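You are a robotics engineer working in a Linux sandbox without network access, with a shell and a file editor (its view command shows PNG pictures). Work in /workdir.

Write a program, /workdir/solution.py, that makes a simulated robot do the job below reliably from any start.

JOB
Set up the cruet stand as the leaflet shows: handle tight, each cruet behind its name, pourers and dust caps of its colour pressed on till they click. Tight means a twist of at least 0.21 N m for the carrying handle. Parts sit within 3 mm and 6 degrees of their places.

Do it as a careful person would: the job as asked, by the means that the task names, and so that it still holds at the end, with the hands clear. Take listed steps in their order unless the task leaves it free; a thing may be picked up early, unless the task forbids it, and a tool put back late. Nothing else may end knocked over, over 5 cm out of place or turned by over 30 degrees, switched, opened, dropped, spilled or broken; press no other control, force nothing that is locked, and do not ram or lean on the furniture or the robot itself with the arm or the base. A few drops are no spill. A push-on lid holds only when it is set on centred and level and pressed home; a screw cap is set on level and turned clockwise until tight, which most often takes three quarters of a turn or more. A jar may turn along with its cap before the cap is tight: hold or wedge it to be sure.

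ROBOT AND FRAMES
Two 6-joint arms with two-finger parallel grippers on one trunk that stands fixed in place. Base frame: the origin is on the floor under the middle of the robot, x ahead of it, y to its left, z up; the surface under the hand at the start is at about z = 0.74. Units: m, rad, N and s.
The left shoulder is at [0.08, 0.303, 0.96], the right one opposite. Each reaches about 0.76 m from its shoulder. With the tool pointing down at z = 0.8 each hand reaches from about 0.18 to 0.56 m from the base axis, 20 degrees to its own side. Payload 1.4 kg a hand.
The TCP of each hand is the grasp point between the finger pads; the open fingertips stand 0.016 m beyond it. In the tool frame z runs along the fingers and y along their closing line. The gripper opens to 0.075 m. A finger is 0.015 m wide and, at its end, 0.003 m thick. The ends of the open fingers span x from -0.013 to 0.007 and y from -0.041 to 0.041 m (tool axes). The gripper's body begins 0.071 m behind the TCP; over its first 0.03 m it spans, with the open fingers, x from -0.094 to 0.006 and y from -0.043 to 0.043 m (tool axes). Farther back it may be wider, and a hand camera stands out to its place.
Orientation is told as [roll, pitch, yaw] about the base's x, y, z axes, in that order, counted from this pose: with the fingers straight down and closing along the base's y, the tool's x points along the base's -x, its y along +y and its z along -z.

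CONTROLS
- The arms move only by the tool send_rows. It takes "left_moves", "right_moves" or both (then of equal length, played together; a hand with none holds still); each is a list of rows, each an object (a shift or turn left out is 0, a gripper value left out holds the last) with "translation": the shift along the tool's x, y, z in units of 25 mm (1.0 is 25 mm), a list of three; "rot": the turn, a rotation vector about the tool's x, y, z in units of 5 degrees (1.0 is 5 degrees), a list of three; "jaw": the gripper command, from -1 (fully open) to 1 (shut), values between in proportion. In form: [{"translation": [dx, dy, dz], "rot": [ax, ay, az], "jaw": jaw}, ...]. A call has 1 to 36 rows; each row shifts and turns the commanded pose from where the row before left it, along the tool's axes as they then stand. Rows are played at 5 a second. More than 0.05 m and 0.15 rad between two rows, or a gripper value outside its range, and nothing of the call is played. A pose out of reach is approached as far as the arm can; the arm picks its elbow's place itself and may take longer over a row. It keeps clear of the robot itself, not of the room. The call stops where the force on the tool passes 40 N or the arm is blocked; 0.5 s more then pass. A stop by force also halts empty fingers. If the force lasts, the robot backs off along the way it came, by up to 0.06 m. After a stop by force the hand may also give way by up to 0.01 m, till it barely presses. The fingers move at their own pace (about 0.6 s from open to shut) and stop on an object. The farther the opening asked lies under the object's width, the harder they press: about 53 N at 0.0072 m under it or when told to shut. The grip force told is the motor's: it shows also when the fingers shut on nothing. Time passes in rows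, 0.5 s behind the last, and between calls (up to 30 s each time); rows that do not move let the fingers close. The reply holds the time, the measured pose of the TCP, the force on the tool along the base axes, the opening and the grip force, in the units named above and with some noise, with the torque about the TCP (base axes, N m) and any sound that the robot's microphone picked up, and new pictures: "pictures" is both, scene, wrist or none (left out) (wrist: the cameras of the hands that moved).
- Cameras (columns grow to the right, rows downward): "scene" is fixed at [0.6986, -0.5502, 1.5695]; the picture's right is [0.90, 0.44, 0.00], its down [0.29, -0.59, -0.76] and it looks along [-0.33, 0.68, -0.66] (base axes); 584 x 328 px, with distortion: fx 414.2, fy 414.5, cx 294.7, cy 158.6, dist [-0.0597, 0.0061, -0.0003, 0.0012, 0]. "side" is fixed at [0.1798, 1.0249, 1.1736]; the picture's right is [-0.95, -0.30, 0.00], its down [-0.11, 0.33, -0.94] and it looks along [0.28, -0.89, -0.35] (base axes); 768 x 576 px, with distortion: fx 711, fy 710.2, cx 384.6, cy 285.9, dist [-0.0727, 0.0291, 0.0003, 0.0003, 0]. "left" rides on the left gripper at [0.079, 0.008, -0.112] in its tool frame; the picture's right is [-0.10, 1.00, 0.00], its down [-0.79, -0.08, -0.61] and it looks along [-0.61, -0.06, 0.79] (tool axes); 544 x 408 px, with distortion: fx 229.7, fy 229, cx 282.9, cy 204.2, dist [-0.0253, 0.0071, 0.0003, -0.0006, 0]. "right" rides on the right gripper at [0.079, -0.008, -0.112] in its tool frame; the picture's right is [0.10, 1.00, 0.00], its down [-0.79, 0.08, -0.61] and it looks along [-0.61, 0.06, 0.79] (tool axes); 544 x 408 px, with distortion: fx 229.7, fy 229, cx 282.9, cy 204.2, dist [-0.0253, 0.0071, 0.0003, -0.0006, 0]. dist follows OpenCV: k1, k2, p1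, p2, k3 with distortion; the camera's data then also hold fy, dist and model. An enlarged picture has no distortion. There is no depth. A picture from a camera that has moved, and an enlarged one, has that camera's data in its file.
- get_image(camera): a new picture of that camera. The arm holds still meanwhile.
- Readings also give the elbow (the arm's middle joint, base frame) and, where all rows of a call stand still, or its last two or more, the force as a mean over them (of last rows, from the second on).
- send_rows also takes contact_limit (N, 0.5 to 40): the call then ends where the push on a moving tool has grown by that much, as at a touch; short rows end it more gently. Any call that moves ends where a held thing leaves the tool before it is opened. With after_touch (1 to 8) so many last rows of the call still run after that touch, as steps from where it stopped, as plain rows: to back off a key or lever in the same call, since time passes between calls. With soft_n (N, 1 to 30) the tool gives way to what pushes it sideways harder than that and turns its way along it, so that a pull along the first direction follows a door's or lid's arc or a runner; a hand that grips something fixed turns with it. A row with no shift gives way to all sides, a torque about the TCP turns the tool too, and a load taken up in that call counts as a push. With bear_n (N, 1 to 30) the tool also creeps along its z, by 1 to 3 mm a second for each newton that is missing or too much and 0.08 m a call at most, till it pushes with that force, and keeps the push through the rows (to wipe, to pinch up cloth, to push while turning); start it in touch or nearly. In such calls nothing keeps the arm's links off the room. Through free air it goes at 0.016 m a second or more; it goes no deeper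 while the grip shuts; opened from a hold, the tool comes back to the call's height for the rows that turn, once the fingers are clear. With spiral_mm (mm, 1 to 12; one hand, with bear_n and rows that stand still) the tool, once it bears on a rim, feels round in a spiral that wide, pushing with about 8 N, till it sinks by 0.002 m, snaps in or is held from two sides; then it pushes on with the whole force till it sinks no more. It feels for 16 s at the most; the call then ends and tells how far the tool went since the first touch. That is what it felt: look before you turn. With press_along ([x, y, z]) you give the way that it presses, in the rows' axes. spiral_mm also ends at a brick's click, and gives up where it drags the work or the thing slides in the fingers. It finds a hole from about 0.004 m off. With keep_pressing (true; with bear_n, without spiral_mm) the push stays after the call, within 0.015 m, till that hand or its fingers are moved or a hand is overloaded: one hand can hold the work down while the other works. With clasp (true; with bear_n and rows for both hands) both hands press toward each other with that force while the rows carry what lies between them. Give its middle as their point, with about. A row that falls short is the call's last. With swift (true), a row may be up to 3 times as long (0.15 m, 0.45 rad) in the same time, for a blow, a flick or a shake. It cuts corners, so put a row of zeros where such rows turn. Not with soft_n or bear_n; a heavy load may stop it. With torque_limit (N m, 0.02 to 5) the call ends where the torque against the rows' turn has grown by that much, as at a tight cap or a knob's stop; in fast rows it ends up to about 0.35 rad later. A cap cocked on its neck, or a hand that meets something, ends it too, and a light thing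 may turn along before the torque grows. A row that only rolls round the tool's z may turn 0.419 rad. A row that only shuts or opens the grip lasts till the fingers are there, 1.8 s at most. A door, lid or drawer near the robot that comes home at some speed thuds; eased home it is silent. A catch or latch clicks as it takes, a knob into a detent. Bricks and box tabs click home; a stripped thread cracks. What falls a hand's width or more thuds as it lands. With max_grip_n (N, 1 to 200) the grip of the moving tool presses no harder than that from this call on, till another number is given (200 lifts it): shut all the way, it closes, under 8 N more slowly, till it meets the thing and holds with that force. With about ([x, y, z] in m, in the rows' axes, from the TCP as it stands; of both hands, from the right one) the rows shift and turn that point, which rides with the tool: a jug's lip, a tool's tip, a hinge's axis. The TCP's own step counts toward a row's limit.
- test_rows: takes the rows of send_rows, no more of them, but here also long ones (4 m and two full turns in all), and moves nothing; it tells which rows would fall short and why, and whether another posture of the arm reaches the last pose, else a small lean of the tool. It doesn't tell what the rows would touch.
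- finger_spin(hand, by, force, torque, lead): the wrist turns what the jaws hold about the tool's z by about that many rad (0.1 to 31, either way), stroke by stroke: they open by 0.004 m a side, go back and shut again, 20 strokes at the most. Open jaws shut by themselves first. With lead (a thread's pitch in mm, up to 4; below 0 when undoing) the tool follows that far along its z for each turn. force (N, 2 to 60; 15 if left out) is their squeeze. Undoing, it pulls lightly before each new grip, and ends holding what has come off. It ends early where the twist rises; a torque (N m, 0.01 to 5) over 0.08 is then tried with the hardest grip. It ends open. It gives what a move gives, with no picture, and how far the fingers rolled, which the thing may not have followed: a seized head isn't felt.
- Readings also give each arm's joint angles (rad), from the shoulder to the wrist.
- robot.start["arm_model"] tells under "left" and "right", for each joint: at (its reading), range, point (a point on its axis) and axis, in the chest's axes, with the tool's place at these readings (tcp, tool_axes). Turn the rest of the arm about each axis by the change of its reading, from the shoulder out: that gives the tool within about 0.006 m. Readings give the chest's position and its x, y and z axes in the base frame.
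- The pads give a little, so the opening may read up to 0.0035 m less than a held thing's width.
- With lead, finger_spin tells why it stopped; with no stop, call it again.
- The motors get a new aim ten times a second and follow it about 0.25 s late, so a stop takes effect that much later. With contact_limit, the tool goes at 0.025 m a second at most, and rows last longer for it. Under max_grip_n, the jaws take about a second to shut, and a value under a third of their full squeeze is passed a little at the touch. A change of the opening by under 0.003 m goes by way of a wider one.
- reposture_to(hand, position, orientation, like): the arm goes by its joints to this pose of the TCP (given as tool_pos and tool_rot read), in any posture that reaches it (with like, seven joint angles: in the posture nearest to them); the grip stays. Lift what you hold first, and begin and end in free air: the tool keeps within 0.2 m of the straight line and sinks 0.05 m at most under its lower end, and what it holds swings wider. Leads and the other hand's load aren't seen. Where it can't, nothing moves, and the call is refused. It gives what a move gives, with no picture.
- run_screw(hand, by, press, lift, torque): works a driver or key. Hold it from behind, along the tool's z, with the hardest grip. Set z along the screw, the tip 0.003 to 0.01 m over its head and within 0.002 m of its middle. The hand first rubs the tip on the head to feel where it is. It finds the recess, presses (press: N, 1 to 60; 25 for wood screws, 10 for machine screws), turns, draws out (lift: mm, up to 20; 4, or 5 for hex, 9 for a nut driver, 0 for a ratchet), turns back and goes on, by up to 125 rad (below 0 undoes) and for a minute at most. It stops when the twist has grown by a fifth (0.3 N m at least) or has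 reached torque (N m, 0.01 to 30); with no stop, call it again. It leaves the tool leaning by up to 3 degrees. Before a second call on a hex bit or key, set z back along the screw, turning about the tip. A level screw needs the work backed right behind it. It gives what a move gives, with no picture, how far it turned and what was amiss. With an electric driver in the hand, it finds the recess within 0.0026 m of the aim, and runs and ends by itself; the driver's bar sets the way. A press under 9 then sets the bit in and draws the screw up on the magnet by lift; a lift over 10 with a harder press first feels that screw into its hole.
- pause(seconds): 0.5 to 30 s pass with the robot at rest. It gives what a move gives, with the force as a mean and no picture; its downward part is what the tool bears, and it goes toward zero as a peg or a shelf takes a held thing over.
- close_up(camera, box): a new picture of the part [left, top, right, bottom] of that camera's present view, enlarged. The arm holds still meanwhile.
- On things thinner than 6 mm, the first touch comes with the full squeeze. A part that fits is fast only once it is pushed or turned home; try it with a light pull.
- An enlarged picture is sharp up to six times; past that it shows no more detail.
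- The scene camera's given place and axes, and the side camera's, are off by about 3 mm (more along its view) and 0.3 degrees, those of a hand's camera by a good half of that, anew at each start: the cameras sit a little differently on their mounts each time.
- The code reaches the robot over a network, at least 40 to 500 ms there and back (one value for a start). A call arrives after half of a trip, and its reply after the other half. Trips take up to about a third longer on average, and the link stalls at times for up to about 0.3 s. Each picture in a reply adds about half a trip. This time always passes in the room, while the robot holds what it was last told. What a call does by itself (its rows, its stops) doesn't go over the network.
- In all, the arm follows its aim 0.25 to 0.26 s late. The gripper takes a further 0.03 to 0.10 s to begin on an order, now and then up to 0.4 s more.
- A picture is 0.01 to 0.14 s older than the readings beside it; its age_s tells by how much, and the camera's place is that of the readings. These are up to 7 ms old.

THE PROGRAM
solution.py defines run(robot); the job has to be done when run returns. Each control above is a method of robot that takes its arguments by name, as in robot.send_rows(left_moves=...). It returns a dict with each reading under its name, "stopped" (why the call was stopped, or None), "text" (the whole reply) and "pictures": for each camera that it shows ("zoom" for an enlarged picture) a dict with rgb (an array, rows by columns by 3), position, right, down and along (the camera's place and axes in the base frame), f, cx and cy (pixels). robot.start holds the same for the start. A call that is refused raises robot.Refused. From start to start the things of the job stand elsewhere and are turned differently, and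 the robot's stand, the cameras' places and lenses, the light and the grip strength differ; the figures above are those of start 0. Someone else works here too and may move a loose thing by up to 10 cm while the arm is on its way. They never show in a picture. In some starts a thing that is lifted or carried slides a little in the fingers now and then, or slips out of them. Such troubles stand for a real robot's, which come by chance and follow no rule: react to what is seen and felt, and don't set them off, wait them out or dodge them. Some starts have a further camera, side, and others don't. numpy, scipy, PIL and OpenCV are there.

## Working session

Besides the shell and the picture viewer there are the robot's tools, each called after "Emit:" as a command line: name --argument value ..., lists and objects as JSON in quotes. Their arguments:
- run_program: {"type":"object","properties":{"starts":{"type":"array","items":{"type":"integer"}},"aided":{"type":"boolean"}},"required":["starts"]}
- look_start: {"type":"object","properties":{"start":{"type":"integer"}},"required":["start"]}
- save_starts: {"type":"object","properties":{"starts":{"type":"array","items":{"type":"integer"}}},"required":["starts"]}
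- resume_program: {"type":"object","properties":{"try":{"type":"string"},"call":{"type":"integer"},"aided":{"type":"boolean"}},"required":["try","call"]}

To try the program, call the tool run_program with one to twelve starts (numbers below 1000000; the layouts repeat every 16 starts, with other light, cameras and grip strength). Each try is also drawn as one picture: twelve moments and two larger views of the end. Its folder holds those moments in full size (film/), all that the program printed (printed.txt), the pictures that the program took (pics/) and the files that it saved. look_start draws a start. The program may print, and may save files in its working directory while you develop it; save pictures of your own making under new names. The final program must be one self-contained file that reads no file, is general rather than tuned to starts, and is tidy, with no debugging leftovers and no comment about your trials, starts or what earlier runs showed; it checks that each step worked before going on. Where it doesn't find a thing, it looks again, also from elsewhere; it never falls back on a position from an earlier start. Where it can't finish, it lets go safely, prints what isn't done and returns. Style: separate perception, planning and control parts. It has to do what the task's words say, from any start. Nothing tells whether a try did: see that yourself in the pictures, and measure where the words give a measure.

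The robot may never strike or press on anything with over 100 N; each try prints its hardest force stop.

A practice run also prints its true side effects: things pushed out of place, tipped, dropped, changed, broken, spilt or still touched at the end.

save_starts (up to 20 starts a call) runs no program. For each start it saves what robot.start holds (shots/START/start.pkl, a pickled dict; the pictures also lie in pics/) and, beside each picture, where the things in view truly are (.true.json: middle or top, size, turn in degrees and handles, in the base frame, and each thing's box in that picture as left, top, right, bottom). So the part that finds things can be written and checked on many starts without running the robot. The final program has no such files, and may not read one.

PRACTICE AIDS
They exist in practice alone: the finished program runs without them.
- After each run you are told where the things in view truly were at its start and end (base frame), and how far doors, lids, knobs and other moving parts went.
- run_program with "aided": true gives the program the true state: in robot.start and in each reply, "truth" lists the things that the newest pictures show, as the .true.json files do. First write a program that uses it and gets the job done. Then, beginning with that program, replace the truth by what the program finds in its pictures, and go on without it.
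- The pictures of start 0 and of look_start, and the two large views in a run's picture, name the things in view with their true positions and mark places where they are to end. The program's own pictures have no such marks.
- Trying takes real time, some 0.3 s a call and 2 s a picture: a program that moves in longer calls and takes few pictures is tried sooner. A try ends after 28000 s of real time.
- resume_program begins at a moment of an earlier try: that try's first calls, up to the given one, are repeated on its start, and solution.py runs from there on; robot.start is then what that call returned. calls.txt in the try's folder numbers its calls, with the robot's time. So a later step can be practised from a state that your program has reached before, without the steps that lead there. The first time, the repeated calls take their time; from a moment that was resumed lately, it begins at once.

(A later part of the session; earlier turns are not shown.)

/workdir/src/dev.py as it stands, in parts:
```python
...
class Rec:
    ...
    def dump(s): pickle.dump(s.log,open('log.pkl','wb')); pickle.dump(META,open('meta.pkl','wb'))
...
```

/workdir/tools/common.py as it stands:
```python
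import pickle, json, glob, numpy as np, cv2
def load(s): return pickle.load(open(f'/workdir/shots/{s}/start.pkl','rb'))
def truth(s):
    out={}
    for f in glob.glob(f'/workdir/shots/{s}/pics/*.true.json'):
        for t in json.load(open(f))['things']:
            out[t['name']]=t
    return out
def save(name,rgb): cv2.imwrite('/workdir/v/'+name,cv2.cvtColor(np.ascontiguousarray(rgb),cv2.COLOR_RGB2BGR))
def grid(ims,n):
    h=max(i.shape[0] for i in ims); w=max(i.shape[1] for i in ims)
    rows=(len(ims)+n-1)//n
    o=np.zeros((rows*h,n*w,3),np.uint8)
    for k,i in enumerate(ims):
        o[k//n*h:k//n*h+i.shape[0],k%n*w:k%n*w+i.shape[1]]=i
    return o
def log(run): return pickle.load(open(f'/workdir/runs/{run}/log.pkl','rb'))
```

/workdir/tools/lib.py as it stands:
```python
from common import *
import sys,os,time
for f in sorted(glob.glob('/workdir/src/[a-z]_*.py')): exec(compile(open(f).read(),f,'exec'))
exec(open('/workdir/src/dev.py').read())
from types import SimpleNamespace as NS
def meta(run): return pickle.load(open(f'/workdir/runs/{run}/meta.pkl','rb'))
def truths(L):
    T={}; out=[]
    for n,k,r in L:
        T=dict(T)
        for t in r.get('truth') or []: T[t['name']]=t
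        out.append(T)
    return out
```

```bash
cd /workdir/tools && python - <<'E'
from lib import *
import gc
rows=[]
for d in sorted(glob.glob('/workdir/runs/01[13]_start*')):
    try: L=pickle.load(open(d+'/log.pkl','rb'))
    except Exception as e: print(d,e); continue
    for i,(n,k,r) in enumerate(L):
        for h in ('left','right'):
            if h+'_moves' in k:
                rows.append((d.split('/')[-1],i,h,r[h+'_joint angles'],r[h+'_moment'],r[h+'_force']))
    del L; gc.collect()
pickle.dump(rows,open('/tmp/joint_rows.pkl','wb'))
Q=np.array([r[3] for r in rows]); print(Q.min(0),Q.max(0))
for r in rows:
    if r[3][4]>1.3 or r[3][3]<0.7: print(r)
E
```

```text
[-0.91 -0.74  0.    0.4  -0.35  0.55 -1.9 ] [1.31 1.28 0.   2.52 1.53 2.54 1.84]
('011_start1', 18, 'left', [-0.442, -0.11, 0.0, 1.838, 1.365, 1.553, 0.016], [-0.01, -0.02, -0.03], [1.0, -1.3, -0.9])
('011_start1', 19, 'right', [1.246, 0.574, 0.0, 1.093, 1.302, 2.042, 1.299], [0.04, 0.03, 0.04], [0.0, -1.4, 0.0])
('011_start1', 26, 'right', [0.009, -0.115, 0.0, 1.834, 1.36, 1.56, -0.019], [0.07, -0.05, 0.03], [2.9, -0.5, 0.1])
('011_start1', 27, 'left', [-0.445, -0.11, 0.0, 1.834, 1.365, 1.553, 0.016], [-0.01, -0.01, -0.01], [0.4, 0.0, -0.6])
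('011_start1', 60, 'left', [-0.45, -0.099, 0.0, 1.84, 1.358, 1.55, 0.0], [0.04, -0.03, 0.04], [-0.3, -1.1, -0.4])
('011_start1', 76, 'left', [-0.737, -0.517, 0.0, 2.22, 1.34, 0.757, -1.491], [0.07, 0.04, 0.01], [0.5, -1.8, 0.1])
('011_start1', 79, 'right', [0.864, 0.915, 0.0, 0.677, 0.946, 1.042, -0.709], [0.0, 0.02, -0.05], [-3.2, -3.1, -1.5])
('011_start1', 80, 'right', [0.864, 0.916, 0.0, 0.684, 0.96, 1.042, -0.71], [0.04, -0.06, -0.07], [-5.9, -6.1, -3.5])
('011_start1', 241, 'right', [0.005, -0.084, 0.0, 1.836, 1.332, 1.569, -0.037], [-0.04, 0.01, -0.06], [0.8, 0.7, -0.1])
('011_start1', 242, 'left', [-0.74, -0.508, 0.0, 2.21, 1.349, 0.752, -1.506], [-0.03, 0.0, 0.03], [-0.2, -0.9, 0.4])
('011_start1', 338, 'left', [0.644, 0.346, 0.0, 1.243, 1.485, 2.281, 1.527], [-0.1, 0.05, -0.02], [-2.9, 4.2, -1.8])
('011_start1', 370, 'left', [-0.452, -0.099, 0.0, 1.836, 1.353, 1.553, -0.003], [-0.01, -0.05, 0.0], [0.8, -0.7, -1.0])
('011_start1', 386, 'left', [0.417, -0.719, 0.0, 1.862, 1.353, 1.485, -0.082], [0.02, 0.07, -0.08], [1.2, 2.6, -2.4])
('011_start1', 410, 'right', [0.002, -0.087, 0.0, 1.833, 1.346, 1.567, -0.03], [-0.03, -0.01, -0.04], [-1.3, 0.8, -0.8])
('011_start1', 411, 'left', [0.419, -0.726, 0.0, 1.857, 1.346, 1.485, -0.082], [0.0, 0.02, -0.02], [-0.5, -0.3, 1.7])
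('011_start1', 451, 'right', [0.009, -0.094, 0.0, 1.854, 1.325, 1.571, -0.03], [0.01, -0.03, 0.02], [-1.8, 0.1, -1.3])
('011_start1', 454, 'left', [0.836, 1.052, 0.0, 0.583, 1.082, 1.243, -0.675], [-0.05, 0.03, -0.03], [-5.1, 6.7, -1.4])
('011_start1', 489, 'right', [-0.433, -0.094, 0.0, 1.852, 1.337, 1.574, -0.016], [-0.02, -0.05, 0.03], [-2.4, 2.0, -2.4])
('011_start1', 491, 'left', [0.949, 1.115, 0.0, 0.52, 0.923, 1.208, -0.529], [-0.05, -0.03, 0.02], [-5.3, 7.2, -1.4])
('011_start1', 503, 'left', [0.949, 1.121, 0.0, 0.513, 0.935, 1.206, -0.529], [-0.01, -0.05, 0.02], [-3.8, 4.9, -0.8])
('011_start1', 504, 'left', [0.974, 1.094, 0.0, 0.503, 0.937, 1.309, -0.351], [-0.03, 0.01, -0.03], [2.9, -3.3, -1.2])
('011_start1', 517, 'left', [0.073, 0.262, 0.0, 1.33, 1.36, 0.976, -1.319], [0.07, 0.03, 0.06], [-3.7, -0.7, -1.4])
('011_start12', 18, 'left', [-0.003, -0.11, 0.0, 1.841, 1.361, 1.56, -0.051], [0.03, 0.01, 0.05], [2.7, -0.9, 2.3])
('011_start12', 28, 'right', [-0.003, -0.11, 0.0, 1.855, 1.386, 1.562, 0.023], [-0.04, -0.05, -0.03], [-0.7, 0.8, -0.6])
('011_start12', 29, 'left', [-0.005, -0.112, 0.0, 1.845, 1.361, 1.562, -0.049], [-0.05, -0.01, 0.0], [0.7, 0.2, 0.8])
('011_start12', 63, 'right', [0.0, -0.098, 0.0, 1.847, 1.393, 1.559, 0.023], [-0.06, -0.04, -0.05], [-1.8, 0.0, -1.6])
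('011_start12', 77, 'left', [0.763, 1.059, 0.0, 0.564, 0.62, 1.203, -0.337], [-0.03, -0.04, 0.01], [-6.8, 7.1, -3.2])
('011_start12', 226, 'right', [0.003, -0.087, 0.0, 1.836, 1.4, 1.567, 0.024], [0.04, -0.02, 0.03], [-2.3, 0.2, -1.5])
('011_start12', 243, 'left', [0.522, 1.058, 0.0, 0.403, 1.04, 2.182, 0.677], [-0.07, -0.04, -0.03], [-5.2, 4.0, -3.1])
('011_start12', 244, 'left', [0.675, 0.988, 0.0, 0.543, 1.356, 2.429, 1.251], [-0.06, 0.06, -0.06], [-4.9, 6.1, -3.5])
('011_start12', 248, 'left', [0.668, 1.042, 0.0, 0.48, 1.37, 2.428, 1.251], [-0.02, -0.07, 0.02], [-5.0, 5.0, -2.8])
('011_start12', 249, 'left', [0.667, 1.051, 0.0, 0.457, 1.384, 2.429, 1.251], [-0.01, 0.0, 0.04], [2.2, -2.0, -1.3])
('011_start12', 252, 'left', [0.668, 1.059, 0.0, 0.417, 1.405, 2.429, 1.251], [0.0, -0.03, 0.03], [-4.2, 3.0, -1.7])
('011_start12', 253, 'left', [0.67, 1.087, 0.0, 0.419, 1.4, 2.431, 1.251], [0.01, 0.06, -0.03], [4.3, -3.4, 0.5])
('011_start12', 257, 'left', [0.677, 0.935, 0.0, 0.679, 1.258, 2.438, 1.258], [-0.03, 0.02, 0.01], [-4.8, 5.5, -2.4])
('011_start12', 258, 'left', [0.672, 0.948, 0.0, 0.681, 1.257, 2.442, 1.26], [-0.07, 0.07, -0.03], [5.6, -6.1, 2.9])
('011_start12', 259, 'left', [0.674, 0.946, 0.0, 0.686, 1.267, 2.442, 1.262], [0.03, 0.0, -0.03], [4.2, -4.0, 0.2])
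('011_start12', 260, 'left', [0.674, 0.96, 0.0, 0.66, 1.272, 2.44, 1.262], [-0.04, 0.03, 0.01], [-3.8, 4.5, -2.3])
('011_start12', 261, 'left', [0.674, 0.967, 0.0, 0.667, 1.274, 2.429, 1.26], [0.08, -0.1, 0.01], [-4.2, 3.4, -1.9])
('011_start12', 270, 'right', [-0.002, -0.105, 0.0, 1.847, 1.396, 1.564, 0.03], [0.07, -0.03, 0.04], [-1.7, 0.0, -1.9])
('011_start12', 312, 'left', [-0.005, -0.106, 0.0, 1.843, 1.356, 1.557, -0.056], [-0.06, -0.04, -0.03], [1.8, 0.2, -0.4])
('011_start12', 327, 'right', [0.536, 0.951, 0.0, 0.602, 0.82, 1.543, 0.014], [0.04, -0.05, 0.01], [-7.5, -4.4, -2.8])
('011_start12', 348, 'right', [0.003, -0.124, 0.0, 1.847, 1.396, 1.573, 0.038], [-0.04, -0.05, -0.09], [2.6, 1.7, 1.6])
('011_start12', 380, 'left', [0.337, 0.745, 0.0, 0.77, 1.325, 1.717, 0.473], [-0.02, 0.01, -0.04], [-5.0, 2.3, -2.7])
('011_start12', 383, 'right', [-0.003, -0.105, 0.0, 1.845, 1.391, 1.574, 0.037], [-0.07, -0.02, -0.04], [1.7, 1.4, 1.2])
('011_start12', 384, 'left', [0.337, 0.745, 0.0, 0.768, 1.326, 1.717, 0.473], [-0.01, -0.01, 0.0], [-2.1, 1.6, -0.4])
('011_start2', 19, 'left', [-0.01, -0.112, 0.0, 1.854, 1.47, 1.564, -0.03], [-0.03, -0.03, -0.03], [1.2, -0.2, 0.0])
('011_start2', 26, 'right', [0.007, -0.113, 0.0, 1.854, 1.421, 1.595, 0.016], [0.02, -0.02, 0.05], [0.2, 0.0, -0.4])
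('011_start2', 27, 'left', [-0.014, -0.113, 0.0, 1.855, 1.47, 1.564, -0.026], [-0.03, 0.01, 0.03], [1.2, -0.1, 0.6])
('011_start2', 39, 'left', [0.723, 0.939, 0.0, 0.874, 1.398, 1.564, -0.874], [-0.05, -0.03, 0.02], [-3.8, 3.4, -1.0])
('011_start2', 43, 'left', [0.724, 0.979, 0.0, 0.85, 1.393, 1.562, -0.874], [0.0, -0.02, 0.02], [-2.8, 2.6, -1.0])
('011_start2', 44, 'left', [0.724, 0.976, 0.0, 0.86, 1.386, 1.562, -0.874], [0.0, -0.01, 0.01], [1.5, -1.3, 0.2])
('011_start2', 47, 'left', [0.724, 0.976, 0.0, 0.876, 1.374, 1.562, -0.874], [0.02, -0.02, 0.01], [-3.0, 2.6, -0.8])
('011_start2', 48, 'left', [0.723, 0.997, 0.0, 0.878, 1.363, 1.564, -0.874], [-0.02, 0.02, 0.03], [-2.8, 3.4, -0.2])
('011_start2', 56, 'left', [0.724, 0.923, 0.0, 0.92, 1.365, 1.569, -0.874], [0.03, 0.03, -0.01], [4.4, -4.2, -0.8])
('011_start2', 59, 'left', [0.0, -0.11, 0.0, 1.845, 1.466, 1.56, -0.024], [-0.05, -0.05, 0.04], [1.9, -1.2, 0.8])
('011_start2', 75, 'right', [0.712, 0.812, 0.0, 0.644, 1.356, 1.086, -0.93], [-0.02, -0.01, -0.02], [-3.7, -3.3, -1.9])
('011_start2', 202, 'right', [0.0, -0.099, 0.0, 1.822, 1.41, 1.587, 0.007], [0.0, -0.03, -0.04], [2.1, 0.2, 1.1])
('011_start2', 302, 'left', [-0.897, -0.089, 0.0, 1.84, 1.459, 1.567, -0.017], [-0.04, -0.04, -0.05], [0.7, 0.0, 0.2])
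('011_start2', 359, 'right', [0.003, -0.093, 0.0, 1.836, 1.408, 1.602, 0.019], [-0.03, -0.02, -0.03], [-1.2, -0.4, -0.3])
('011_start2', 362, 'left', [0.894, 1.059, 0.0, 0.639, 0.976, 1.85, 0.45], [-0.01, 0.05, -0.04], [-1.0, 2.5, -0.5])
('011_start2', 394, 'left', [-0.003, -0.11, 0.0, 1.854, 1.457, 1.56, -0.017], [-0.03, -0.02, -0.02], [-2.1, -0.3, -2.1])
('011_start2', 407, 'right', [0.527, 0.672, 0.0, 0.923, 1.463, 1.576, -0.145], [-0.01, -0.01, -0.08], [-2.1, -0.4, 0.2])
('011_start2', 430, 'right', [0.703, 0.724, 0.0, 0.834, 1.386, 1.344, -0.84], [0.06, -0.01, -0.04], [-6.4, -3.9, -1.8])
('011_start2', 431, 'right', [0.01, -0.105, 0.0, 1.831, 1.422, 1.595, 0.024], [-0.01, 0.01, 0.0], [1.4, 0.0, 1.1])
('011_start2', 447, 'left', [0.7, 0.396, 0.0, 1.199, 1.461, 1.522, -0.183], [-0.06, -0.02, -0.01], [-3.2, 3.6, -2.2])
('011_start2', 465, 'left', [0.503, 0.454, 0.0, 1.255, 1.316, 1.787, 0.815], [0.0, 0.01, 0.02], [-1.4, 0.6, -1.8])
('011_start2', 468, 'left', [0.014, -0.11, 0.0, 1.836, 1.475, 1.569, -0.005], [0.05, -0.02, 0.03], [2.2, -1.0, 2.4])
('011_start2', 485, 'right', [0.737, 0.806, 0.0, 0.581, 1.482, 1.489, -0.291], [0.04, -0.04, -0.04], [-5.0, -5.5, -3.2])
('011_start2', 508, 'left', [0.297, -0.175, 0.0, 1.831, 1.309, 1.573, -0.023], [-0.01, -0.03, 0.03], [-3.2, 0.6, -2.6])
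('011_start4', 18, 'left', [-0.002, -0.087, 0.0, 1.838, 1.353, 1.541, -0.082], [0.0, -0.02, -0.02], [-2.0, -0.8, -2.5])
('011_start4', 59, 'left', [-0.087, -0.616, 0.0, 2.222, 1.311, 0.756, -1.401], [0.02, 0.0, 0.01], [0.0, -2.2, -1.2])
('011_start4', 60, 'left', [0.0, -0.099, 0.0, 1.84, 1.346, 1.538, -0.079], [0.0, 0.01, 0.01], [-2.1, -0.6, -0.8])
('011_start4', 75, 'right', [0.965, 0.464, 0.0, 1.058, 1.443, 1.215, -1.086], [0.01, -0.04, -0.03], [-3.4, -3.9, -3.1])
('011_start4', 181, 'right', [0.017, -0.091, 0.0, 1.836, 1.426, 1.628, 0.009], [0.02, 0.0, -0.02], [-0.9, 1.7, -0.7])
('011_start4', 183, 'left', [-0.059, -0.606, 0.0, 2.114, 1.37, 0.759, -1.354], [-0.03, -0.07, 0.0], [0.0, -0.7, -1.6])
('011_start4', 197, 'left', [0.693, 0.679, 0.0, 0.927, 1.482, 1.44, 1.447], [-0.02, -0.06, 0.08], [-5.3, 4.6, -4.0])
('011_start4', 257, 'left', [0.003, -0.108, 0.0, 1.848, 1.347, 1.548, -0.079], [0.02, -0.01, 0.02], [-3.6, 0.5, -2.6])
('011_start4', 271, 'right', [0.831, 0.583, 0.0, 0.953, 1.447, 1.735, 0.588], [0.04, -0.01, 0.01], [-4.1, -6.5, -4.0])
('011_start4', 272, 'right', [0.916, 0.693, 0.0, 1.035, 1.33, 1.688, 0.574], [-0.02, 0.0, 0.0], [-0.7, -1.5, 0.4])
('011_start4', 276, 'right', [0.922, 0.73, 0.0, 1.028, 1.325, 1.688, 0.576], [0.03, -0.02, 0.02], [-4.0, -5.0, -2.2])
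('011_start4', 288, 'right', [0.916, 0.681, 0.0, 1.018, 1.347, 1.682, 0.578], [0.02, 0.0, 0.02], [-1.0, -1.3, -0.3])
('011_start4', 291, 'left', [-0.003, -0.091, 0.0, 1.836, 1.353, 1.536, -0.079], [0.03, -0.01, -0.02], [-2.1, 0.2, -1.5])
('011_start4', 292, 'right', [0.918, 0.682, 0.0, 1.012, 1.354, 1.682, 0.578], [0.0, -0.01, 0.02], [-2.6, -3.8, -1.0])
('011_start4', 293, 'right', [0.916, 0.716, 0.0, 0.829, 1.504, 1.684, 0.583], [0.03, 0.02, 0.02], [-2.9, -4.3, -1.4])
('011_start4', 307, 'right', [1.169, 0.466, 0.0, 1.26, 1.365, 1.887, 1.323], [0.1, 0.04, 0.0], [-1.2, -4.4, -1.5])
('011_start4', 323, 'right', [1.196, 0.485, 0.0, 1.309, 1.309, 1.911, 1.361], [0.0, -0.01, 0.04], [0.0, -0.7, -1.1])
('011_start4', 326, 'right', [1.189, 0.49, 0.0, 1.189, 1.419, 1.911, 1.358], [0.04, -0.03, -0.03], [-1.4, -4.8, -2.6])
('011_start4', 327, 'right', [0.904, 0.272, 0.0, 1.395, 1.396, 1.792, 1.031], [0.01, -0.07, -0.05], [-1.2, 1.7, 0.8])
('011_start4', 328, 'right', [0.01, -0.087, 0.0, 1.829, 1.426, 1.621, 0.009], [0.0, 0.01, -0.03], [-1.9, -0.6, -2.3])
('011_start4', 329, 'left', [-0.002, -0.089, 0.0, 1.829, 1.354, 1.543, -0.072], [-0.05, -0.03, -0.04], [-1.0, -0.4, -0.9])
('011_start4', 369, 'left', [0.0, -0.087, 0.0, 1.826, 1.365, 1.548, -0.075], [0.03, -0.04, 0.05], [-1.7, -1.3, -1.5])
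('011_start4', 385, 'right', [1.004, 0.192, 0.0, 1.407, 1.337, 1.813, 0.716], [0.05, -0.01, 0.04], [-1.9, -3.9, -3.6])
('011_start7', 19, 'left', [0.003, -0.11, 0.0, 1.847, 1.408, 1.573, 0.03], [-0.03, -0.06, 0.02], [2.0, -0.2, -0.4])
('011_start7', 26, 'right', [-0.003, -0.108, 0.0, 1.854, 1.379, 1.569, -0.035], [0.0, -0.02, 0.09], [2.4, 0.9, 1.2])
('011_start7', 27, 'left', [0.002, -0.113, 0.0, 1.85, 1.408, 1.573, 0.031], [-0.03, -0.03, 0.0], [1.2, -0.2, 0.2])
('011_start7', 72, 'right', [-0.449, -0.094, 0.0, 1.852, 1.382, 1.573, -0.028], [-0.01, -0.03, 0.01], [-2.1, 1.5, -2.1])
('011_start7', 246, 'left', [0.501, 0.855, 0.0, 0.654, 1.325, 1.627, 0.202], [-0.04, 0.04, -0.06], [0.9, 0.5, -0.8])
('011_start7', 250, 'left', [0.497, 0.894, 0.0, 0.641, 1.335, 1.625, 0.201], [0.02, 0.0, 0.01], [1.4, 0.3, -0.9])
('011_start7', 271, 'left', [0.497, 0.857, 0.0, 0.579, 1.408, 1.623, 0.202], [0.0, -0.05, -0.02], [-6.8, 3.7, -3.0])
('011_start7', 272, 'left', [0.016, -0.136, 0.0, 1.862, 1.395, 1.576, 0.042], [-0.01, 0.0, -0.01], [3.0, -2.1, 1.2])
('011_start7', 288, 'right', [0.923, 0.981, 0.0, 0.525, 1.344, 1.916, 0.813], [0.06, -0.02, 0.03], [-3.7, -6.9, -1.7])
('011_start7', 292, 'right', [0.925, 1.019, 0.0, 0.485, 1.356, 1.916, 0.813], [-0.01, 0.05, 0.0], [1.8, 1.6, 1.6])
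('011_start7', 306, 'right', [0.913, 0.937, 0.0, 0.677, 1.208, 1.916, 0.813], [0.02, -0.03, 0.02], [-2.2, -4.0, -2.2])
('011_start7', 313, 'right', [0.925, 0.956, 0.0, 0.668, 1.232, 1.916, 0.813], [-0.06, 0.01, 0.01], [0.5, -1.0, 0.1])
('011_start7', 314, 'right', [0.923, 0.984, 0.0, 0.649, 1.253, 1.913, 0.813], [0.01, -0.01, 0.03], [0.1, -0.4, 0.0])
('011_start7', 320, 'right', [0.937, 0.878, 0.0, 0.695, 1.257, 1.918, 0.82], [0.05, -0.03, 0.02], [-4.4, -5.9, -2.5])
('011_start7', 323, 'right', [1.012, 0.801, 0.0, 0.803, 1.475, 1.641, 0.866], [-0.05, -0.02, 0.02], [5.5, 7.7, 2.6])
('011_start7', 324, 'right', [0.014, -0.15, 0.0, 1.909, 1.347, 1.573, -0.01], [-0.05, -0.03, -0.04], [0.1, 0.1, -1.3])
('011_start7', 327, 'left', [0.691, 1.115, 0.0, 0.494, 1.094, 1.487, -0.134], [-0.04, -0.07, -0.07], [-5.7, 4.1, -1.6])
('011_start7', 329, 'left', [0.702, 1.101, 0.0, 0.515, 1.072, 1.496, -0.126], [0.0, 0.03, -0.05], [6.3, -5.4, 0.4])
('011_start7', 362, 'right', [0.0, -0.12, 0.0, 1.894, 1.361, 1.567, -0.012], [0.02, 0.0, 0.01], [-3.6, 0.1, -1.6])
('011_start7', 379, 'left', [0.562, 0.435, 0.0, 1.189, 1.367, 1.836, 1.143], [-0.05, 0.0, 0.01], [0.1, -0.4, -2.6])
('011_start7', 400, 'left', [0.565, 0.44, 0.0, 1.264, 1.311, 1.829, 1.141], [0.0, -0.02, -0.05], [-1.8, 2.0, -1.1])
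('011_start7', 403, 'right', [-0.447, -0.11, 0.0, 1.888, 1.374, 1.567, -0.017], [0.03, 0.0, 0.06], [-2.1, 2.3, -1.9])
('011_start7', 404, 'left', [0.569, 0.442, 0.0, 1.262, 1.316, 1.833, 1.152], [-0.01, -0.02, -0.02], [-2.6, 1.8, -0.5])
('011_start7', 405, 'left', [0.567, 0.466, 0.0, 1.108, 1.445, 1.833, 1.15], [-0.01, -0.02, -0.02], [-4.6, 3.1, -3.9])
('011_start7', 406, 'left', [1.107, 1.157, 0.0, 0.461, 1.384, 1.827, 1.112], [0.03, -0.03, 0.02], [2.3, -5.5, -0.2])
('011_start7', 422, 'left', [0.504, 0.508, 0.0, 1.014, 1.363, 1.67, 0.473], [-0.06, -0.03, -0.01], [-5.6, 3.6, -3.2])
('011_start7', 424, 'left', [0.494, 0.799, 0.0, 0.717, 1.302, 1.571, 0.031], [0.05, 0.01, 0.01], [-0.1, 0.6, 0.5])
('011_start7', 446, 'left', [0.485, 0.791, 0.0, 0.661, 1.363, 1.553, 0.028], [-0.02, -0.02, 0.01], [-5.3, 2.3, -2.7])
('011_start9', 18, 'left', [-0.002, -0.112, 0.0, 1.85, 1.389, 1.578, 0.093], [-0.05, -0.04, -0.04], [1.7, 0.4, 1.1])
('011_start9', 25, 'right', [0.0, -0.11, 0.0, 1.843, 1.346, 1.569, 0.038], [-0.02, -0.01, -0.01], [2.7, 0.6, 1.2])
('011_start9', 26, 'left', [-0.003, -0.112, 0.0, 1.852, 1.389, 1.578, 0.094], [-0.01, 0.01, -0.02], [0.7, -0.2, -0.4])
('011_start9', 96, 'left', [0.0, -0.124, 0.0, 1.841, 1.393, 1.576, 0.099], [-0.02, -0.03, -0.03], [2.1, -0.9, 1.0])
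('011_start9', 113, 'right', [0.663, 0.801, 0.0, 0.672, 1.248, 1.005, -0.937], [0.0, -0.05, -0.05], [-5.7, -3.8, -5.5])
('011_start9', 236, 'left', [-0.888, -0.103, 0.0, 1.85, 1.4, 1.592, 0.112], [0.01, -0.04, -0.05], [-1.0, -1.6, -1.8])
< truncated lines 129-302 >
....347, 1.094, -0.937], [0.0, 0.0, -0.04], [-6.5, -5.4, -4.1])
('013_start18', 228, 'right', [0.0, -0.093, 0.0, 1.819, 1.421, 1.593, 0.002], [-0.02, -0.01, -0.03], [1.4, 0.0, 0.0])
('013_start18', 268, 'left', [-0.908, -0.101, 0.0, 1.859, 1.471, 1.566, -0.031], [-0.01, -0.09, -0.01], [-2.6, -2.5, -2.4])
('013_start18', 309, 'right', [0.0, -0.089, 0.0, 1.848, 1.4, 1.607, 0.01], [-0.04, -0.05, -0.03], [-2.0, 0.1, -3.1])
('013_start18', 312, 'left', [0.895, 1.089, 0.0, 0.602, 1.0, 1.848, 0.436], [-0.03, -0.05, -0.02], [-4.5, 5.3, -1.0])
('013_start18', 326, 'left', [0.894, 1.091, 0.0, 0.595, 0.997, 1.848, 0.436], [0.02, 0.06, -0.05], [2.0, -1.9, -0.2])
('013_start18', 327, 'left', [0.892, 1.094, 0.0, 0.562, 1.012, 1.855, 0.449], [0.0, 0.03, -0.03], [1.1, -2.8, 0.1])
('013_start18', 363, 'left', [-0.007, -0.115, 0.0, 1.857, 1.468, 1.559, -0.024], [0.0, -0.02, 0.02], [-1.2, -0.6, -1.7])
('013_start18', 379, 'right', [0.565, 0.846, 0.0, 0.667, 1.225, 1.592, 0.035], [0.05, -0.03, -0.03], [-7.0, -4.1, -3.3])
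('013_start18', 405, 'right', [0.709, 0.766, 0.0, 0.738, 1.44, 1.351, -0.82], [0.0, -0.01, 0.0], [-3.4, -2.3, -1.5])
('013_start18', 406, 'right', [0.007, -0.098, 0.0, 1.845, 1.4, 1.599, 0.024], [0.05, 0.02, 0.01], [0.6, 0.0, 1.6])
('013_start18', 423, 'left', [0.485, 0.463, 0.0, 1.168, 1.337, 1.758, 0.628], [0.0, 0.02, -0.04], [-3.4, 2.6, -3.0])
('013_start18', 442, 'left', [-0.005, -0.127, 0.0, 1.866, 1.461, 1.564, -0.03], [0.08, 0.02, -0.01], [2.8, -1.4, 1.9])
('013_start18', 458, 'right', [0.75, 0.744, 0.0, 0.794, 1.311, 1.651, 0.239], [0.03, -0.05, -0.03], [-6.8, -6.1, -3.6])
('013_start18', 463, 'right', [0.747, 0.778, 0.0, 0.785, 1.304, 1.653, 0.239], [0.01, 0.01, 0.04], [-4.1, -4.6, -1.8])
('013_start18', 464, 'right', [0.747, 0.796, 0.0, 0.785, 1.314, 1.655, 0.243], [0.07, -0.03, 0.06], [-4.3, -3.8, -1.3])
('013_start18', 489, 'right', [0.74, 0.764, 0.0, 0.78, 1.323, 1.546, -0.108], [-0.03, 0.02, -0.05], [-2.6, -0.9, -1.0])
('013_start18', 510, 'right', [0.737, 0.716, 0.0, 0.808, 1.321, 1.545, -0.106], [0.06, 0.0, -0.03], [-5.4, -4.7, -3.0])
('013_start18', 513, 'left', [0.297, -0.141, 0.0, 1.684, 1.426, 1.56, -0.024], [0.03, -0.05, 0.01], [-2.2, 0.3, -2.8])
('013_start3', 19, 'left', [0.0, -0.112, 0.0, 1.843, 1.379, 1.576, 0.061], [0.01, -0.04, -0.03], [-0.3, 0.3, 0.1])
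('013_start3', 26, 'right', [-0.003, -0.113, 0.0, 1.852, 1.452, 1.566, 0.07], [0.0, 0.0, -0.05], [3.6, 0.4, 1.5])
('013_start3', 27, 'left', [-0.002, -0.112, 0.0, 1.847, 1.384, 1.578, 0.065], [-0.03, -0.01, -0.05], [1.2, 0.4, 0.4])
('013_start3', 43, 'left', [0.546, 0.932, 0.0, 0.733, 1.319, 1.293, -1.063], [-0.04, -0.1, -0.06], [-8.3, 4.6, -2.7])
('013_start3', 68, 'left', [0.002, -0.11, 0.0, 1.841, 1.379, 1.569, 0.058], [-0.05, 0.01, -0.05], [1.5, -1.5, 0.8])
('013_start3', 83, 'right', [0.525, 0.86, 0.0, 0.623, 1.216, 0.995, -0.71], [-0.03, -0.04, -0.04], [-7.0, -2.9, -3.5])
('013_start3', 241, 'right', [-0.005, -0.113, 0.0, 1.831, 1.45, 1.569, 0.063], [-0.04, -0.07, -0.01], [-0.2, 1.0, -1.0])
('013_start3', 259, 'left', [0.846, 0.897, 0.0, 0.693, 1.333, 2.442, 1.407], [-0.05, 0.02, -0.03], [-5.4, 7.5, -3.7])
('013_start3', 263, 'left', [0.84, 0.942, 0.0, 0.656, 1.34, 2.44, 1.405], [-0.04, -0.04, 0.01], [-5.2, 6.6, -3.7])
('013_start3', 264, 'left', [0.846, 0.955, 0.0, 0.66, 1.344, 2.442, 1.407], [-0.07, 0.01, -0.01], [-4.5, 5.9, -2.6])
('013_start3', 281, 'left', [0.794, 0.431, 0.0, 1.134, 1.363, 2.175, 1.319], [-0.01, -0.05, 0.02], [1.5, -2.0, 0.5])
('013_start3', 323, 'left', [0.007, -0.105, 0.0, 1.847, 1.372, 1.578, 0.059], [-0.05, 0.0, -0.05], [2.1, 0.0, 0.5])
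('013_start3', 339, 'right', [0.532, 0.922, 0.0, 0.641, 1.353, 1.222, -0.806], [-0.01, -0.01, -0.06], [-3.9, -2.3, -1.1])
('013_start3', 343, 'right', [0.532, 0.97, 0.0, 0.604, 1.372, 1.222, -0.805], [-0.08, 0.05, 0.0], [1.5, 1.7, 0.3])
('013_start3', 359, 'right', [0.017, 0.332, 0.0, 1.468, 1.447, 1.55, 0.265], [0.03, -0.02, 0.03], [4.5, -0.3, 0.1])
('013_start3', 360, 'right', [-0.012, -0.117, 0.0, 1.855, 1.44, 1.566, 0.063], [0.02, -0.03, -0.02], [1.4, 0.5, 2.2])
('013_start3', 362, 'left', [0.824, 0.976, 0.0, 0.649, 0.595, 1.803, 0.258], [-0.01, -0.06, -0.05], [-6.4, 6.9, -1.9])
('013_start3', 397, 'left', [0.002, -0.096, 0.0, 1.843, 1.372, 1.583, 0.056], [-0.01, 0.0, 0.02], [-0.7, -0.4, -0.9])
('013_start3', 441, 'right', [-0.447, -0.099, 0.0, 1.841, 1.457, 1.583, 0.077], [-0.03, -0.01, -0.05], [-1.8, 1.8, -2.0])
('013_start3', 443, 'left', [1.056, 1.101, 0.0, 0.506, 1.044, 1.492, -0.08], [-0.06, 0.0, -0.03], [-3.4, 8.5, -1.7])
('013_start3', 457, 'left', [1.065, 1.206, 0.0, 0.693, 0.761, 1.496, -0.075], [0.05, -0.04, 0.05], [5.5, -9.4, -1.1])
('013_start3', 481, 'left', [0.379, 0.681, 0.0, 0.894, 1.307, 1.18, -0.934], [0.03, -0.03, 0.06], [-3.5, 0.2, -1.3])
('013_start5', 12, 'right', [-0.002, -0.108, 0.0, 1.848, 1.353, 1.566, 0.014], [-0.04, -0.04, -0.01], [-1.5, -0.3, -1.0])
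('013_start5', 16, 'left', [0.639, 0.733, 0.0, 0.89, 1.354, 1.208, -1.178], [0.02, -0.03, 0.03], [-5.1, 3.2, -3.1])
('013_start5', 19, 'left', [0.0, -0.098, 0.0, 1.833, 1.393, 1.574, -0.014], [0.01, -0.04, -0.03], [1.7, 0.2, 0.7])
('013_start5', 26, 'right', [0.007, -0.103, 0.0, 1.829, 1.354, 1.567, 0.031], [0.03, -0.01, 0.05], [0.5, -0.6, 0.2])
('013_start5', 27, 'left', [-0.002, -0.099, 0.0, 1.836, 1.395, 1.576, -0.012], [0.02, -0.03, 0.01], [1.3, -0.5, 0.3])
('013_start5', 43, 'left', [0.834, 0.901, 0.0, 0.675, 1.309, 1.37, -0.707], [-0.08, 0.01, -0.04], [-5.8, 5.9, -2.7])
('013_start5', 67, 'left', [0.0, -0.103, 0.0, 1.836, 1.386, 1.578, -0.012], [-0.03, -0.02, 0.06], [1.8, -1.0, 0.4])
('013_start5', 84, 'right', [0.552, 0.48, 0.0, 1.016, 1.484, 1.227, -1.347], [0.08, -0.18, -0.04], [-0.8, -0.5, -2.6])
('013_start5', 180, 'left', [0.01, -0.115, 0.0, 1.85, 1.391, 1.574, 0.002], [-0.02, -0.05, -0.02], [-2.9, -0.2, -3.4])
('013_start5', 220, 'right', [0.002, -0.096, 0.0, 1.834, 1.332, 1.574, 0.024], [-0.01, -0.06, 0.03], [-3.4, 0.7, -2.9])
('013_start5', 266, 'left', [0.019, -0.127, 0.0, 1.841, 1.401, 1.58, 0.01], [-0.02, 0.02, 0.0], [0.1, -0.7, -1.2])
('013_start5', 305, 'left', [0.005, -0.112, 0.0, 1.859, 1.384, 1.569, -0.009], [0.01, -0.03, 0.04], [-2.0, -0.5, -1.2])
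('013_start5', 308, 'right', [0.251, 1.077, 0.0, 0.56, 1.265, 1.602, 0.274], [0.05, -0.06, 0.03], [-8.5, -1.9, -1.6])
('013_start5', 326, 'right', [0.25, 1.087, 0.0, 0.557, 1.278, 1.602, 0.274], [0.06, -0.06, 0.05], [-6.7, -1.4, -1.6])
('013_start5', 327, 'right', [0.258, 1.119, 0.0, 0.485, 1.321, 1.529, -0.23], [-0.06, -0.02, -0.06], [0.7, 0.5, -0.1])
('013_start5', 333, 'right', [0.26, 1.042, 0.0, 0.609, 1.25, 1.529, -0.241], [0.01, -0.05, 0.0], [-4.4, -1.4, -0.6])
('013_start5', 344, 'right', [0.262, 1.047, 0.0, 0.592, 1.255, 1.529, -0.241], [0.05, -0.07, -0.05], [-6.2, -1.6, -0.9])
('013_start5', 346, 'right', [0.225, 1.091, 0.0, 0.529, 1.353, 1.723, 1.651], [0.07, -0.44, 0.04], [-8.3, -2.0, -3.7])
('013_start5', 360, 'right', [0.227, 1.094, 0.0, 0.527, 1.354, 1.724, 1.653], [0.11, -0.45, 0.0], [-7.0, -2.2, -2.4])
('013_start5', 361, 'right', [0.232, 1.131, 0.0, 0.569, 1.372, 1.716, 1.478], [0.01, -0.11, -0.05], [8.4, 1.7, -0.1])
('013_start5', 367, 'right', [0.237, 1.094, 0.0, 0.466, 1.323, 1.716, 1.477], [0.2, -0.74, 0.04], [-8.9, -2.6, -3.5])
('013_start5', 380, 'right', [0.239, 1.122, 0.0, 0.485, 1.286, 1.717, 1.477], [0.27, -1.06, 0.05], [-28.2, -7.0, -10.6])
('013_start5', 382, 'right', [0.276, 1.134, 0.0, 0.461, 1.306, 1.417, -1.618], [0.34, -0.96, -0.03], [-9.8, -2.3, -3.9])
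('013_start5', 384, 'right', [0.276, 1.087, 0.0, 0.635, 1.379, 1.421, -1.632], [0.05, -0.12, 0.0], [1.4, 0.4, -1.5])
('013_start5', 389, 'right', [0.267, 1.117, 0.0, 0.426, 1.319, 1.419, -1.634], [0.26, -0.95, -0.06], [-9.7, -2.4, -3.0])
('013_start5', 402, 'right', [0.267, 1.164, 0.0, 0.473, 1.248, 1.421, -1.634], [0.04, -0.04, 0.03], [7.5, 2.1, -0.5])
('013_start5', 407, 'right', [0.267, 1.164, 0.0, 0.478, 1.278, 1.421, -1.634], [-0.02, 0.0, -0.01], [7.2, 1.5, 1.0])
('013_start5', 409, 'right', [0.239, 1.089, 0.0, 0.543, 1.316, 1.655, 0.616], [0.05, -0.01, 0.06], [-3.3, -1.3, -0.5])
('013_start5', 427, 'right', [0.241, 1.094, 0.0, 0.534, 1.333, 1.653, 0.616], [0.03, -0.02, 0.02], [-6.8, -2.7, -0.9])
('013_start5', 428, 'right', [0.246, 1.112, 0.0, 0.545, 1.314, 1.651, 0.609], [0.04, 0.0, 0.03], [-8.2, -2.6, -1.5])
('013_start5', 434, 'right', [0.244, 1.091, 0.0, 0.471, 1.332, 1.649, 0.609], [0.09, -0.4, 0.03], [-7.5, -2.7, -2.5])
('013_start5', 452, 'right', [0.281, 1.066, 0.0, 0.639, 1.299, 1.443, -0.92], [-0.02, -0.09, -0.03], [-8.4, -2.2, -1.6])
('013_start5', 470, 'right', [0.279, 1.068, 0.0, 0.634, 1.309, 1.443, -0.92], [0.0, -0.01, -0.03], [-7.1, -2.1, -1.2])
('013_start5', 471, 'right', [0.276, 1.084, 0.0, 0.62, 1.297, 1.449, -0.92], [-0.01, 0.02, -0.03], [-2.2, -0.5, 0.3])
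('013_start5', 485, 'right', [0.723, 0.885, 0.0, 0.681, 1.436, 1.471, -0.925], [0.14, -0.11, -0.04], [-5.9, -5.5, -3.4])
('013_start5', 486, 'right', [0.735, 0.625, 0.0, 1.117, 1.307, 1.429, -1.361], [-0.03, 0.03, -0.01], [4.8, 4.3, 0.9])
('013_start5', 490, 'right', [0.747, 0.674, 0.0, 1.105, 1.319, 1.429, -1.361], [0.0, -0.01, 0.02], [-0.1, -1.4, -0.2])
('013_start5', 508, 'right', [0.733, 0.604, 0.0, 1.126, 1.316, 1.414, -1.372], [0.02, -0.02, -0.03], [-4.8, -3.7, -1.9])
('013_start5', 511, 'right', [0.731, 0.604, 0.0, 1.126, 1.316, 1.414, -1.372], [0.01, -0.06, -0.04], [-2.2, -2.3, -1.0])
('013_start5', 512, 'right', [0.731, 0.648, 0.0, 0.935, 1.461, 1.414, -1.372], [0.02, -0.06, 0.02], [-2.9, -1.2, -2.1])
('013_start5', 513, 'right', [0.344, 0.572, 0.0, 0.906, 1.304, 1.616, 0.178], [0.03, -0.06, 0.06], [-5.5, -0.9, -3.4])
('013_start5', 575, 'left', [0.007, -0.112, 0.0, 1.871, 1.365, 1.564, -0.003], [0.01, -0.05, -0.02], [-4.4, -0.8, -2.6])
('013_start5', 577, 'right', [0.721, 0.585, 0.0, 0.932, 1.405, 1.78, 1.049], [0.05, 0.0, 0.02], [1.8, 1.9, -0.4])
('013_start6', 19, 'left', [-0.012, -0.096, 0.0, 1.834, 1.398, 1.511, -0.026], [0.0, -0.03, 0.0], [1.8, -0.7, 0.1])
('013_start6', 26, 'right', [-0.002, -0.11, 0.0, 1.854, 1.401, 1.576, -0.035], [0.02, 0.0, -0.04], [1.9, 0.9, 0.3])
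('013_start6', 27, 'left', [-0.017, -0.101, 0.0, 1.838, 1.4, 1.511, -0.026], [0.0, -0.01, 0.01], [0.8, 0.4, -0.4])
('013_start6', 41, 'left', [0.536, 0.616, 0.0, 1.21, 1.307, 1.504, -0.941], [-0.01, -0.01, -0.02], [-4.6, 2.8, -1.7])
('013_start6', 62, 'right', [-0.45, -0.101, 0.0, 1.85, 1.403, 1.571, -0.037], [0.01, -0.04, 0.03], [-0.6, 1.8, -0.9])
('013_start6', 76, 'left', [0.895, 1.066, 0.0, 0.623, 0.838, 1.517, 0.017], [-0.03, -0.02, 0.01], [-0.3, -0.6, -0.3])
('013_start6', 213, 'right', [0.002, -0.099, 0.0, 1.845, 1.415, 1.573, -0.033], [0.04, -0.05, -0.03], [-2.2, 1.8, -2.1])
('013_start6', 227, 'left', [0.562, 0.639, 0.0, 1.018, 1.321, 1.459, -0.384], [-0.02, -0.02, 0.05], [-6.6, 4.2, -3.6])
('013_start6', 231, 'left', [0.557, 0.679, 0.0, 1.012, 1.319, 1.459, -0.386], [-0.04, -0.04, 0.07], [-4.3, 1.0, -3.5])
('013_start6', 253, 'right', [-0.003, -0.094, 0.0, 1.84, 1.412, 1.571, -0.038], [0.03, -0.01, 0.04], [-1.2, 0.5, -1.3])
('013_start6', 255, 'left', [0.775, 1.07, 0.0, 0.553, 1.079, 1.323, -0.41], [-0.05, -0.04, 0.02], [-7.3, 7.8, -1.4])
('013_start6', 314, 'left', [-0.012, -0.117, 0.0, 1.845, 1.398, 1.515, -0.023], [0.02, 0.0, -0.04], [-0.6, -0.4, -0.7])
('013_start6', 350, 'right', [0.007, -0.124, 0.0, 1.861, 1.414, 1.571, -0.024], [0.0, -0.09, -0.02], [2.6, 1.9, 0.7])
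('013_start6', 385, 'right', [0.003, -0.108, 0.0, 1.838, 1.417, 1.562, -0.028], [0.0, 0.0, -0.03], [0.1, 0.4, -1.6])
('013_start6', 387, 'left', [0.382, 0.304, 0.0, 1.333, 1.304, 1.74, 0.84], [-0.01, -0.03, -0.03], [-2.5, 1.3, -2.9])
('013_start6', 400, 'left', [0.52, 0.567, 0.0, 0.997, 1.386, 1.271, -0.942], [-0.03, -0.05, 0.05], [-5.8, 3.5, -2.8])
('013_start6', 418, 'left', [0.532, 0.545, 0.0, 1.108, 1.312, 1.283, -0.946], [-0.02, -0.02, 0.0], [-3.3, 0.3, -1.3])
('013_start8', 19, 'left', [-0.012, -0.099, 0.0, 1.843, 1.347, 1.539, -0.007], [0.01, -0.03, -0.02], [-1.4, -0.4, -1.9])
('013_start8', 28, 'right', [-0.014, -0.091, 0.0, 1.834, 1.396, 1.541, 0.005], [0.0, -0.06, 0.01], [-1.9, 1.0, -1.7])
('013_start8', 29, 'left', [-0.014, -0.098, 0.0, 1.838, 1.349, 1.541, -0.007], [0.0, 0.02, -0.02], [-1.1, 0.5, -1.7])
('013_start8', 76, 'left', [0.81, 0.995, 0.0, 0.695, 0.979, 1.356, -0.374], [0.0, -0.05, 0.05], [-5.4, 5.5, -1.4])
('013_start8', 78, 'left', [0.899, 0.262, 0.0, 1.321, 1.429, 1.95, 1.37], [-0.07, 0.0, -0.04], [-0.2, 1.2, -3.6])
('013_start8', 195, 'right', [-0.009, -0.106, 0.0, 1.862, 1.375, 1.541, 0.005], [-0.02, -0.03, -0.02], [-2.9, 0.9, -2.2])
('013_start8', 208, 'left', [0.756, 0.592, 0.0, 0.892, 1.388, 1.396, -0.576], [-0.04, -0.02, 0.0], [-4.6, 4.6, -4.8])
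('013_start8', 266, 'right', [-0.288, -0.391, 0.0, 2.218, 1.316, 0.546, -1.592], [-0.04, -0.04, -0.01], [0.1, -1.1, -2.1])
('013_start8', 288, 'left', [-0.021, -0.105, 0.0, 1.84, 1.358, 1.545, -0.021], [0.05, -0.03, -0.01], [-0.5, 0.5, -0.1])
('013_start8', 324, 'right', [-0.461, -0.11, 0.0, 1.855, 1.382, 1.545, 0.014], [-0.04, -0.01, 0.0], [-3.6, 1.7, -2.6])
('013_start8', 339, 'left', [0.995, 0.489, 0.0, 1.124, 1.363, 1.742, 1.114], [-0.01, -0.04, -0.03], [-1.0, 0.2, -2.9])
('013_start8', 360, 'right', [-0.466, -0.105, 0.0, 1.854, 1.377, 1.541, 0.0], [-0.01, -0.02, 0.03], [-0.8, 1.2, -2.5])
('013_start8', 363, 'left', [1.075, 1.089, 0.0, 0.564, 1.447, 1.232, -1.726], [-0.09, -0.06, 0.04], [-3.1, 4.6, -1.8])
('013_start8', 379, 'left', [1.087, 1.089, 0.0, 0.66, 1.367, 1.232, -1.714], [-0.04, -0.06, 0.03], [-3.9, 7.5, -0.5])
('013_start9', 18, 'left', [-0.003, -0.103, 0.0, 1.845, 1.393, 1.58, 0.093], [-0.02, -0.01, -0.03], [2.9, 0.2, 0.1])
('013_start9', 25, 'right', [0.002, -0.106, 0.0, 1.841, 1.344, 1.564, 0.04], [0.01, -0.05, 0.04], [2.1, 0.1, 0.6])
('013_start9', 26, 'left', [-0.005, -0.105, 0.0, 1.848, 1.393, 1.58, 0.093], [-0.01, 0.0, -0.02], [0.9, -0.2, -0.3])
('013_start9', 63, 'left', [0.005, -0.113, 0.0, 1.845, 1.382, 1.576, 0.098], [0.01, -0.02, -0.03], [0.3, -1.0, -0.1])
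('013_start9', 209, 'left', [-0.904, -0.108, 0.0, 1.854, 1.389, 1.587, 0.096], [0.03, -0.06, -0.03], [-3.0, -2.3, -2.4])
('013_start9', 251, 'right', [0.002, -0.089, 0.0, 1.847, 1.328, 1.578, 0.031], [0.04, -0.01, 0.04], [-3.2, 0.6, -2.5])
('013_start9', 287, 'left', [0.712, 0.134, 0.0, 1.51, 1.332, 1.583, 0.103], [-0.05, -0.04, 0.04], [-2.1, 2.0, -1.4])
('013_start9', 303, 'left', [-0.007, -0.199, 0.0, 1.834, 1.393, 1.58, 0.093], [-0.02, -0.03, -0.05], [2.0, 1.5, 1.6])
('013_start9', 304, 'right', [0.002, -0.188, 0.0, 1.829, 1.335, 1.576, 0.038], [0.08, -0.01, 0.04], [1.4, -1.7, 1.0])
('013_start9', 331, 'left', [0.709, 0.14, 0.0, 1.504, 1.34, 1.574, 0.096], [-0.05, 0.0, 0.06], [-1.4, 2.0, -1.7])
('013_start9', 349, 'left', [-0.005, -0.173, 0.0, 1.81, 1.407, 1.576, 0.091], [-0.04, -0.02, -0.03], [1.1, 0.0, 0.9])
('013_start9', 350, 'right', [-0.005, -0.183, 0.0, 1.834, 1.335, 1.574, 0.04], [0.03, -0.03, 0.05], [-0.2, -1.0, -0.4])
```

```bash
cd /workdir/tools && python - <<'E'
from lib import *
L=pickle.load(open('/workdir/runs/013_start5/log.pkl','rb'))
T=truths(L)[393]
print({k:(v['centre'],v['size'],v['yaw']) for k,v in T.items() if 'leaflet' in k or 'peg' in k or 'wall' in k})
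print(list(T))
ims=[]
for i in (390,391,392,393):
    p=L[i][2]['pictures']; k=list(p)[0]; im=np.ascontiguousarray(p[k]['rgb'][:,:,2::-1])
    im=cv2.resize(im,(900,int(im.shape[0]*900/im.shape[1])),interpolation=cv2.INTER_CUBIC); im=np.pad(im,((0,676-im.shape[0]),(0,0),(0,0))); ims.append(im)
cv2.imwrite('/workdir/v/a.jpg',np.vstack([np.hstack(ims[:2]),np.hstack(ims[2:])]))
E
```

```text
{'peg block': ([0.568, -0.232, 0.754], [0.166, 0.056, 0.028], -81.0), 'leaflet': ([0.788, -0.57, 0.873], [0.42, 0.193, 0.265], -90.0)}
['marble base', 'walnut guard', 'oil cruet', 'vinegar cruet', 'carrying handle', 'green pourer', 'green dust cap', 'red pourer', 'red dust cap', 'peg block', 'long dark slat', 'green name slat', 'leaflet', 'long pale slat']
```

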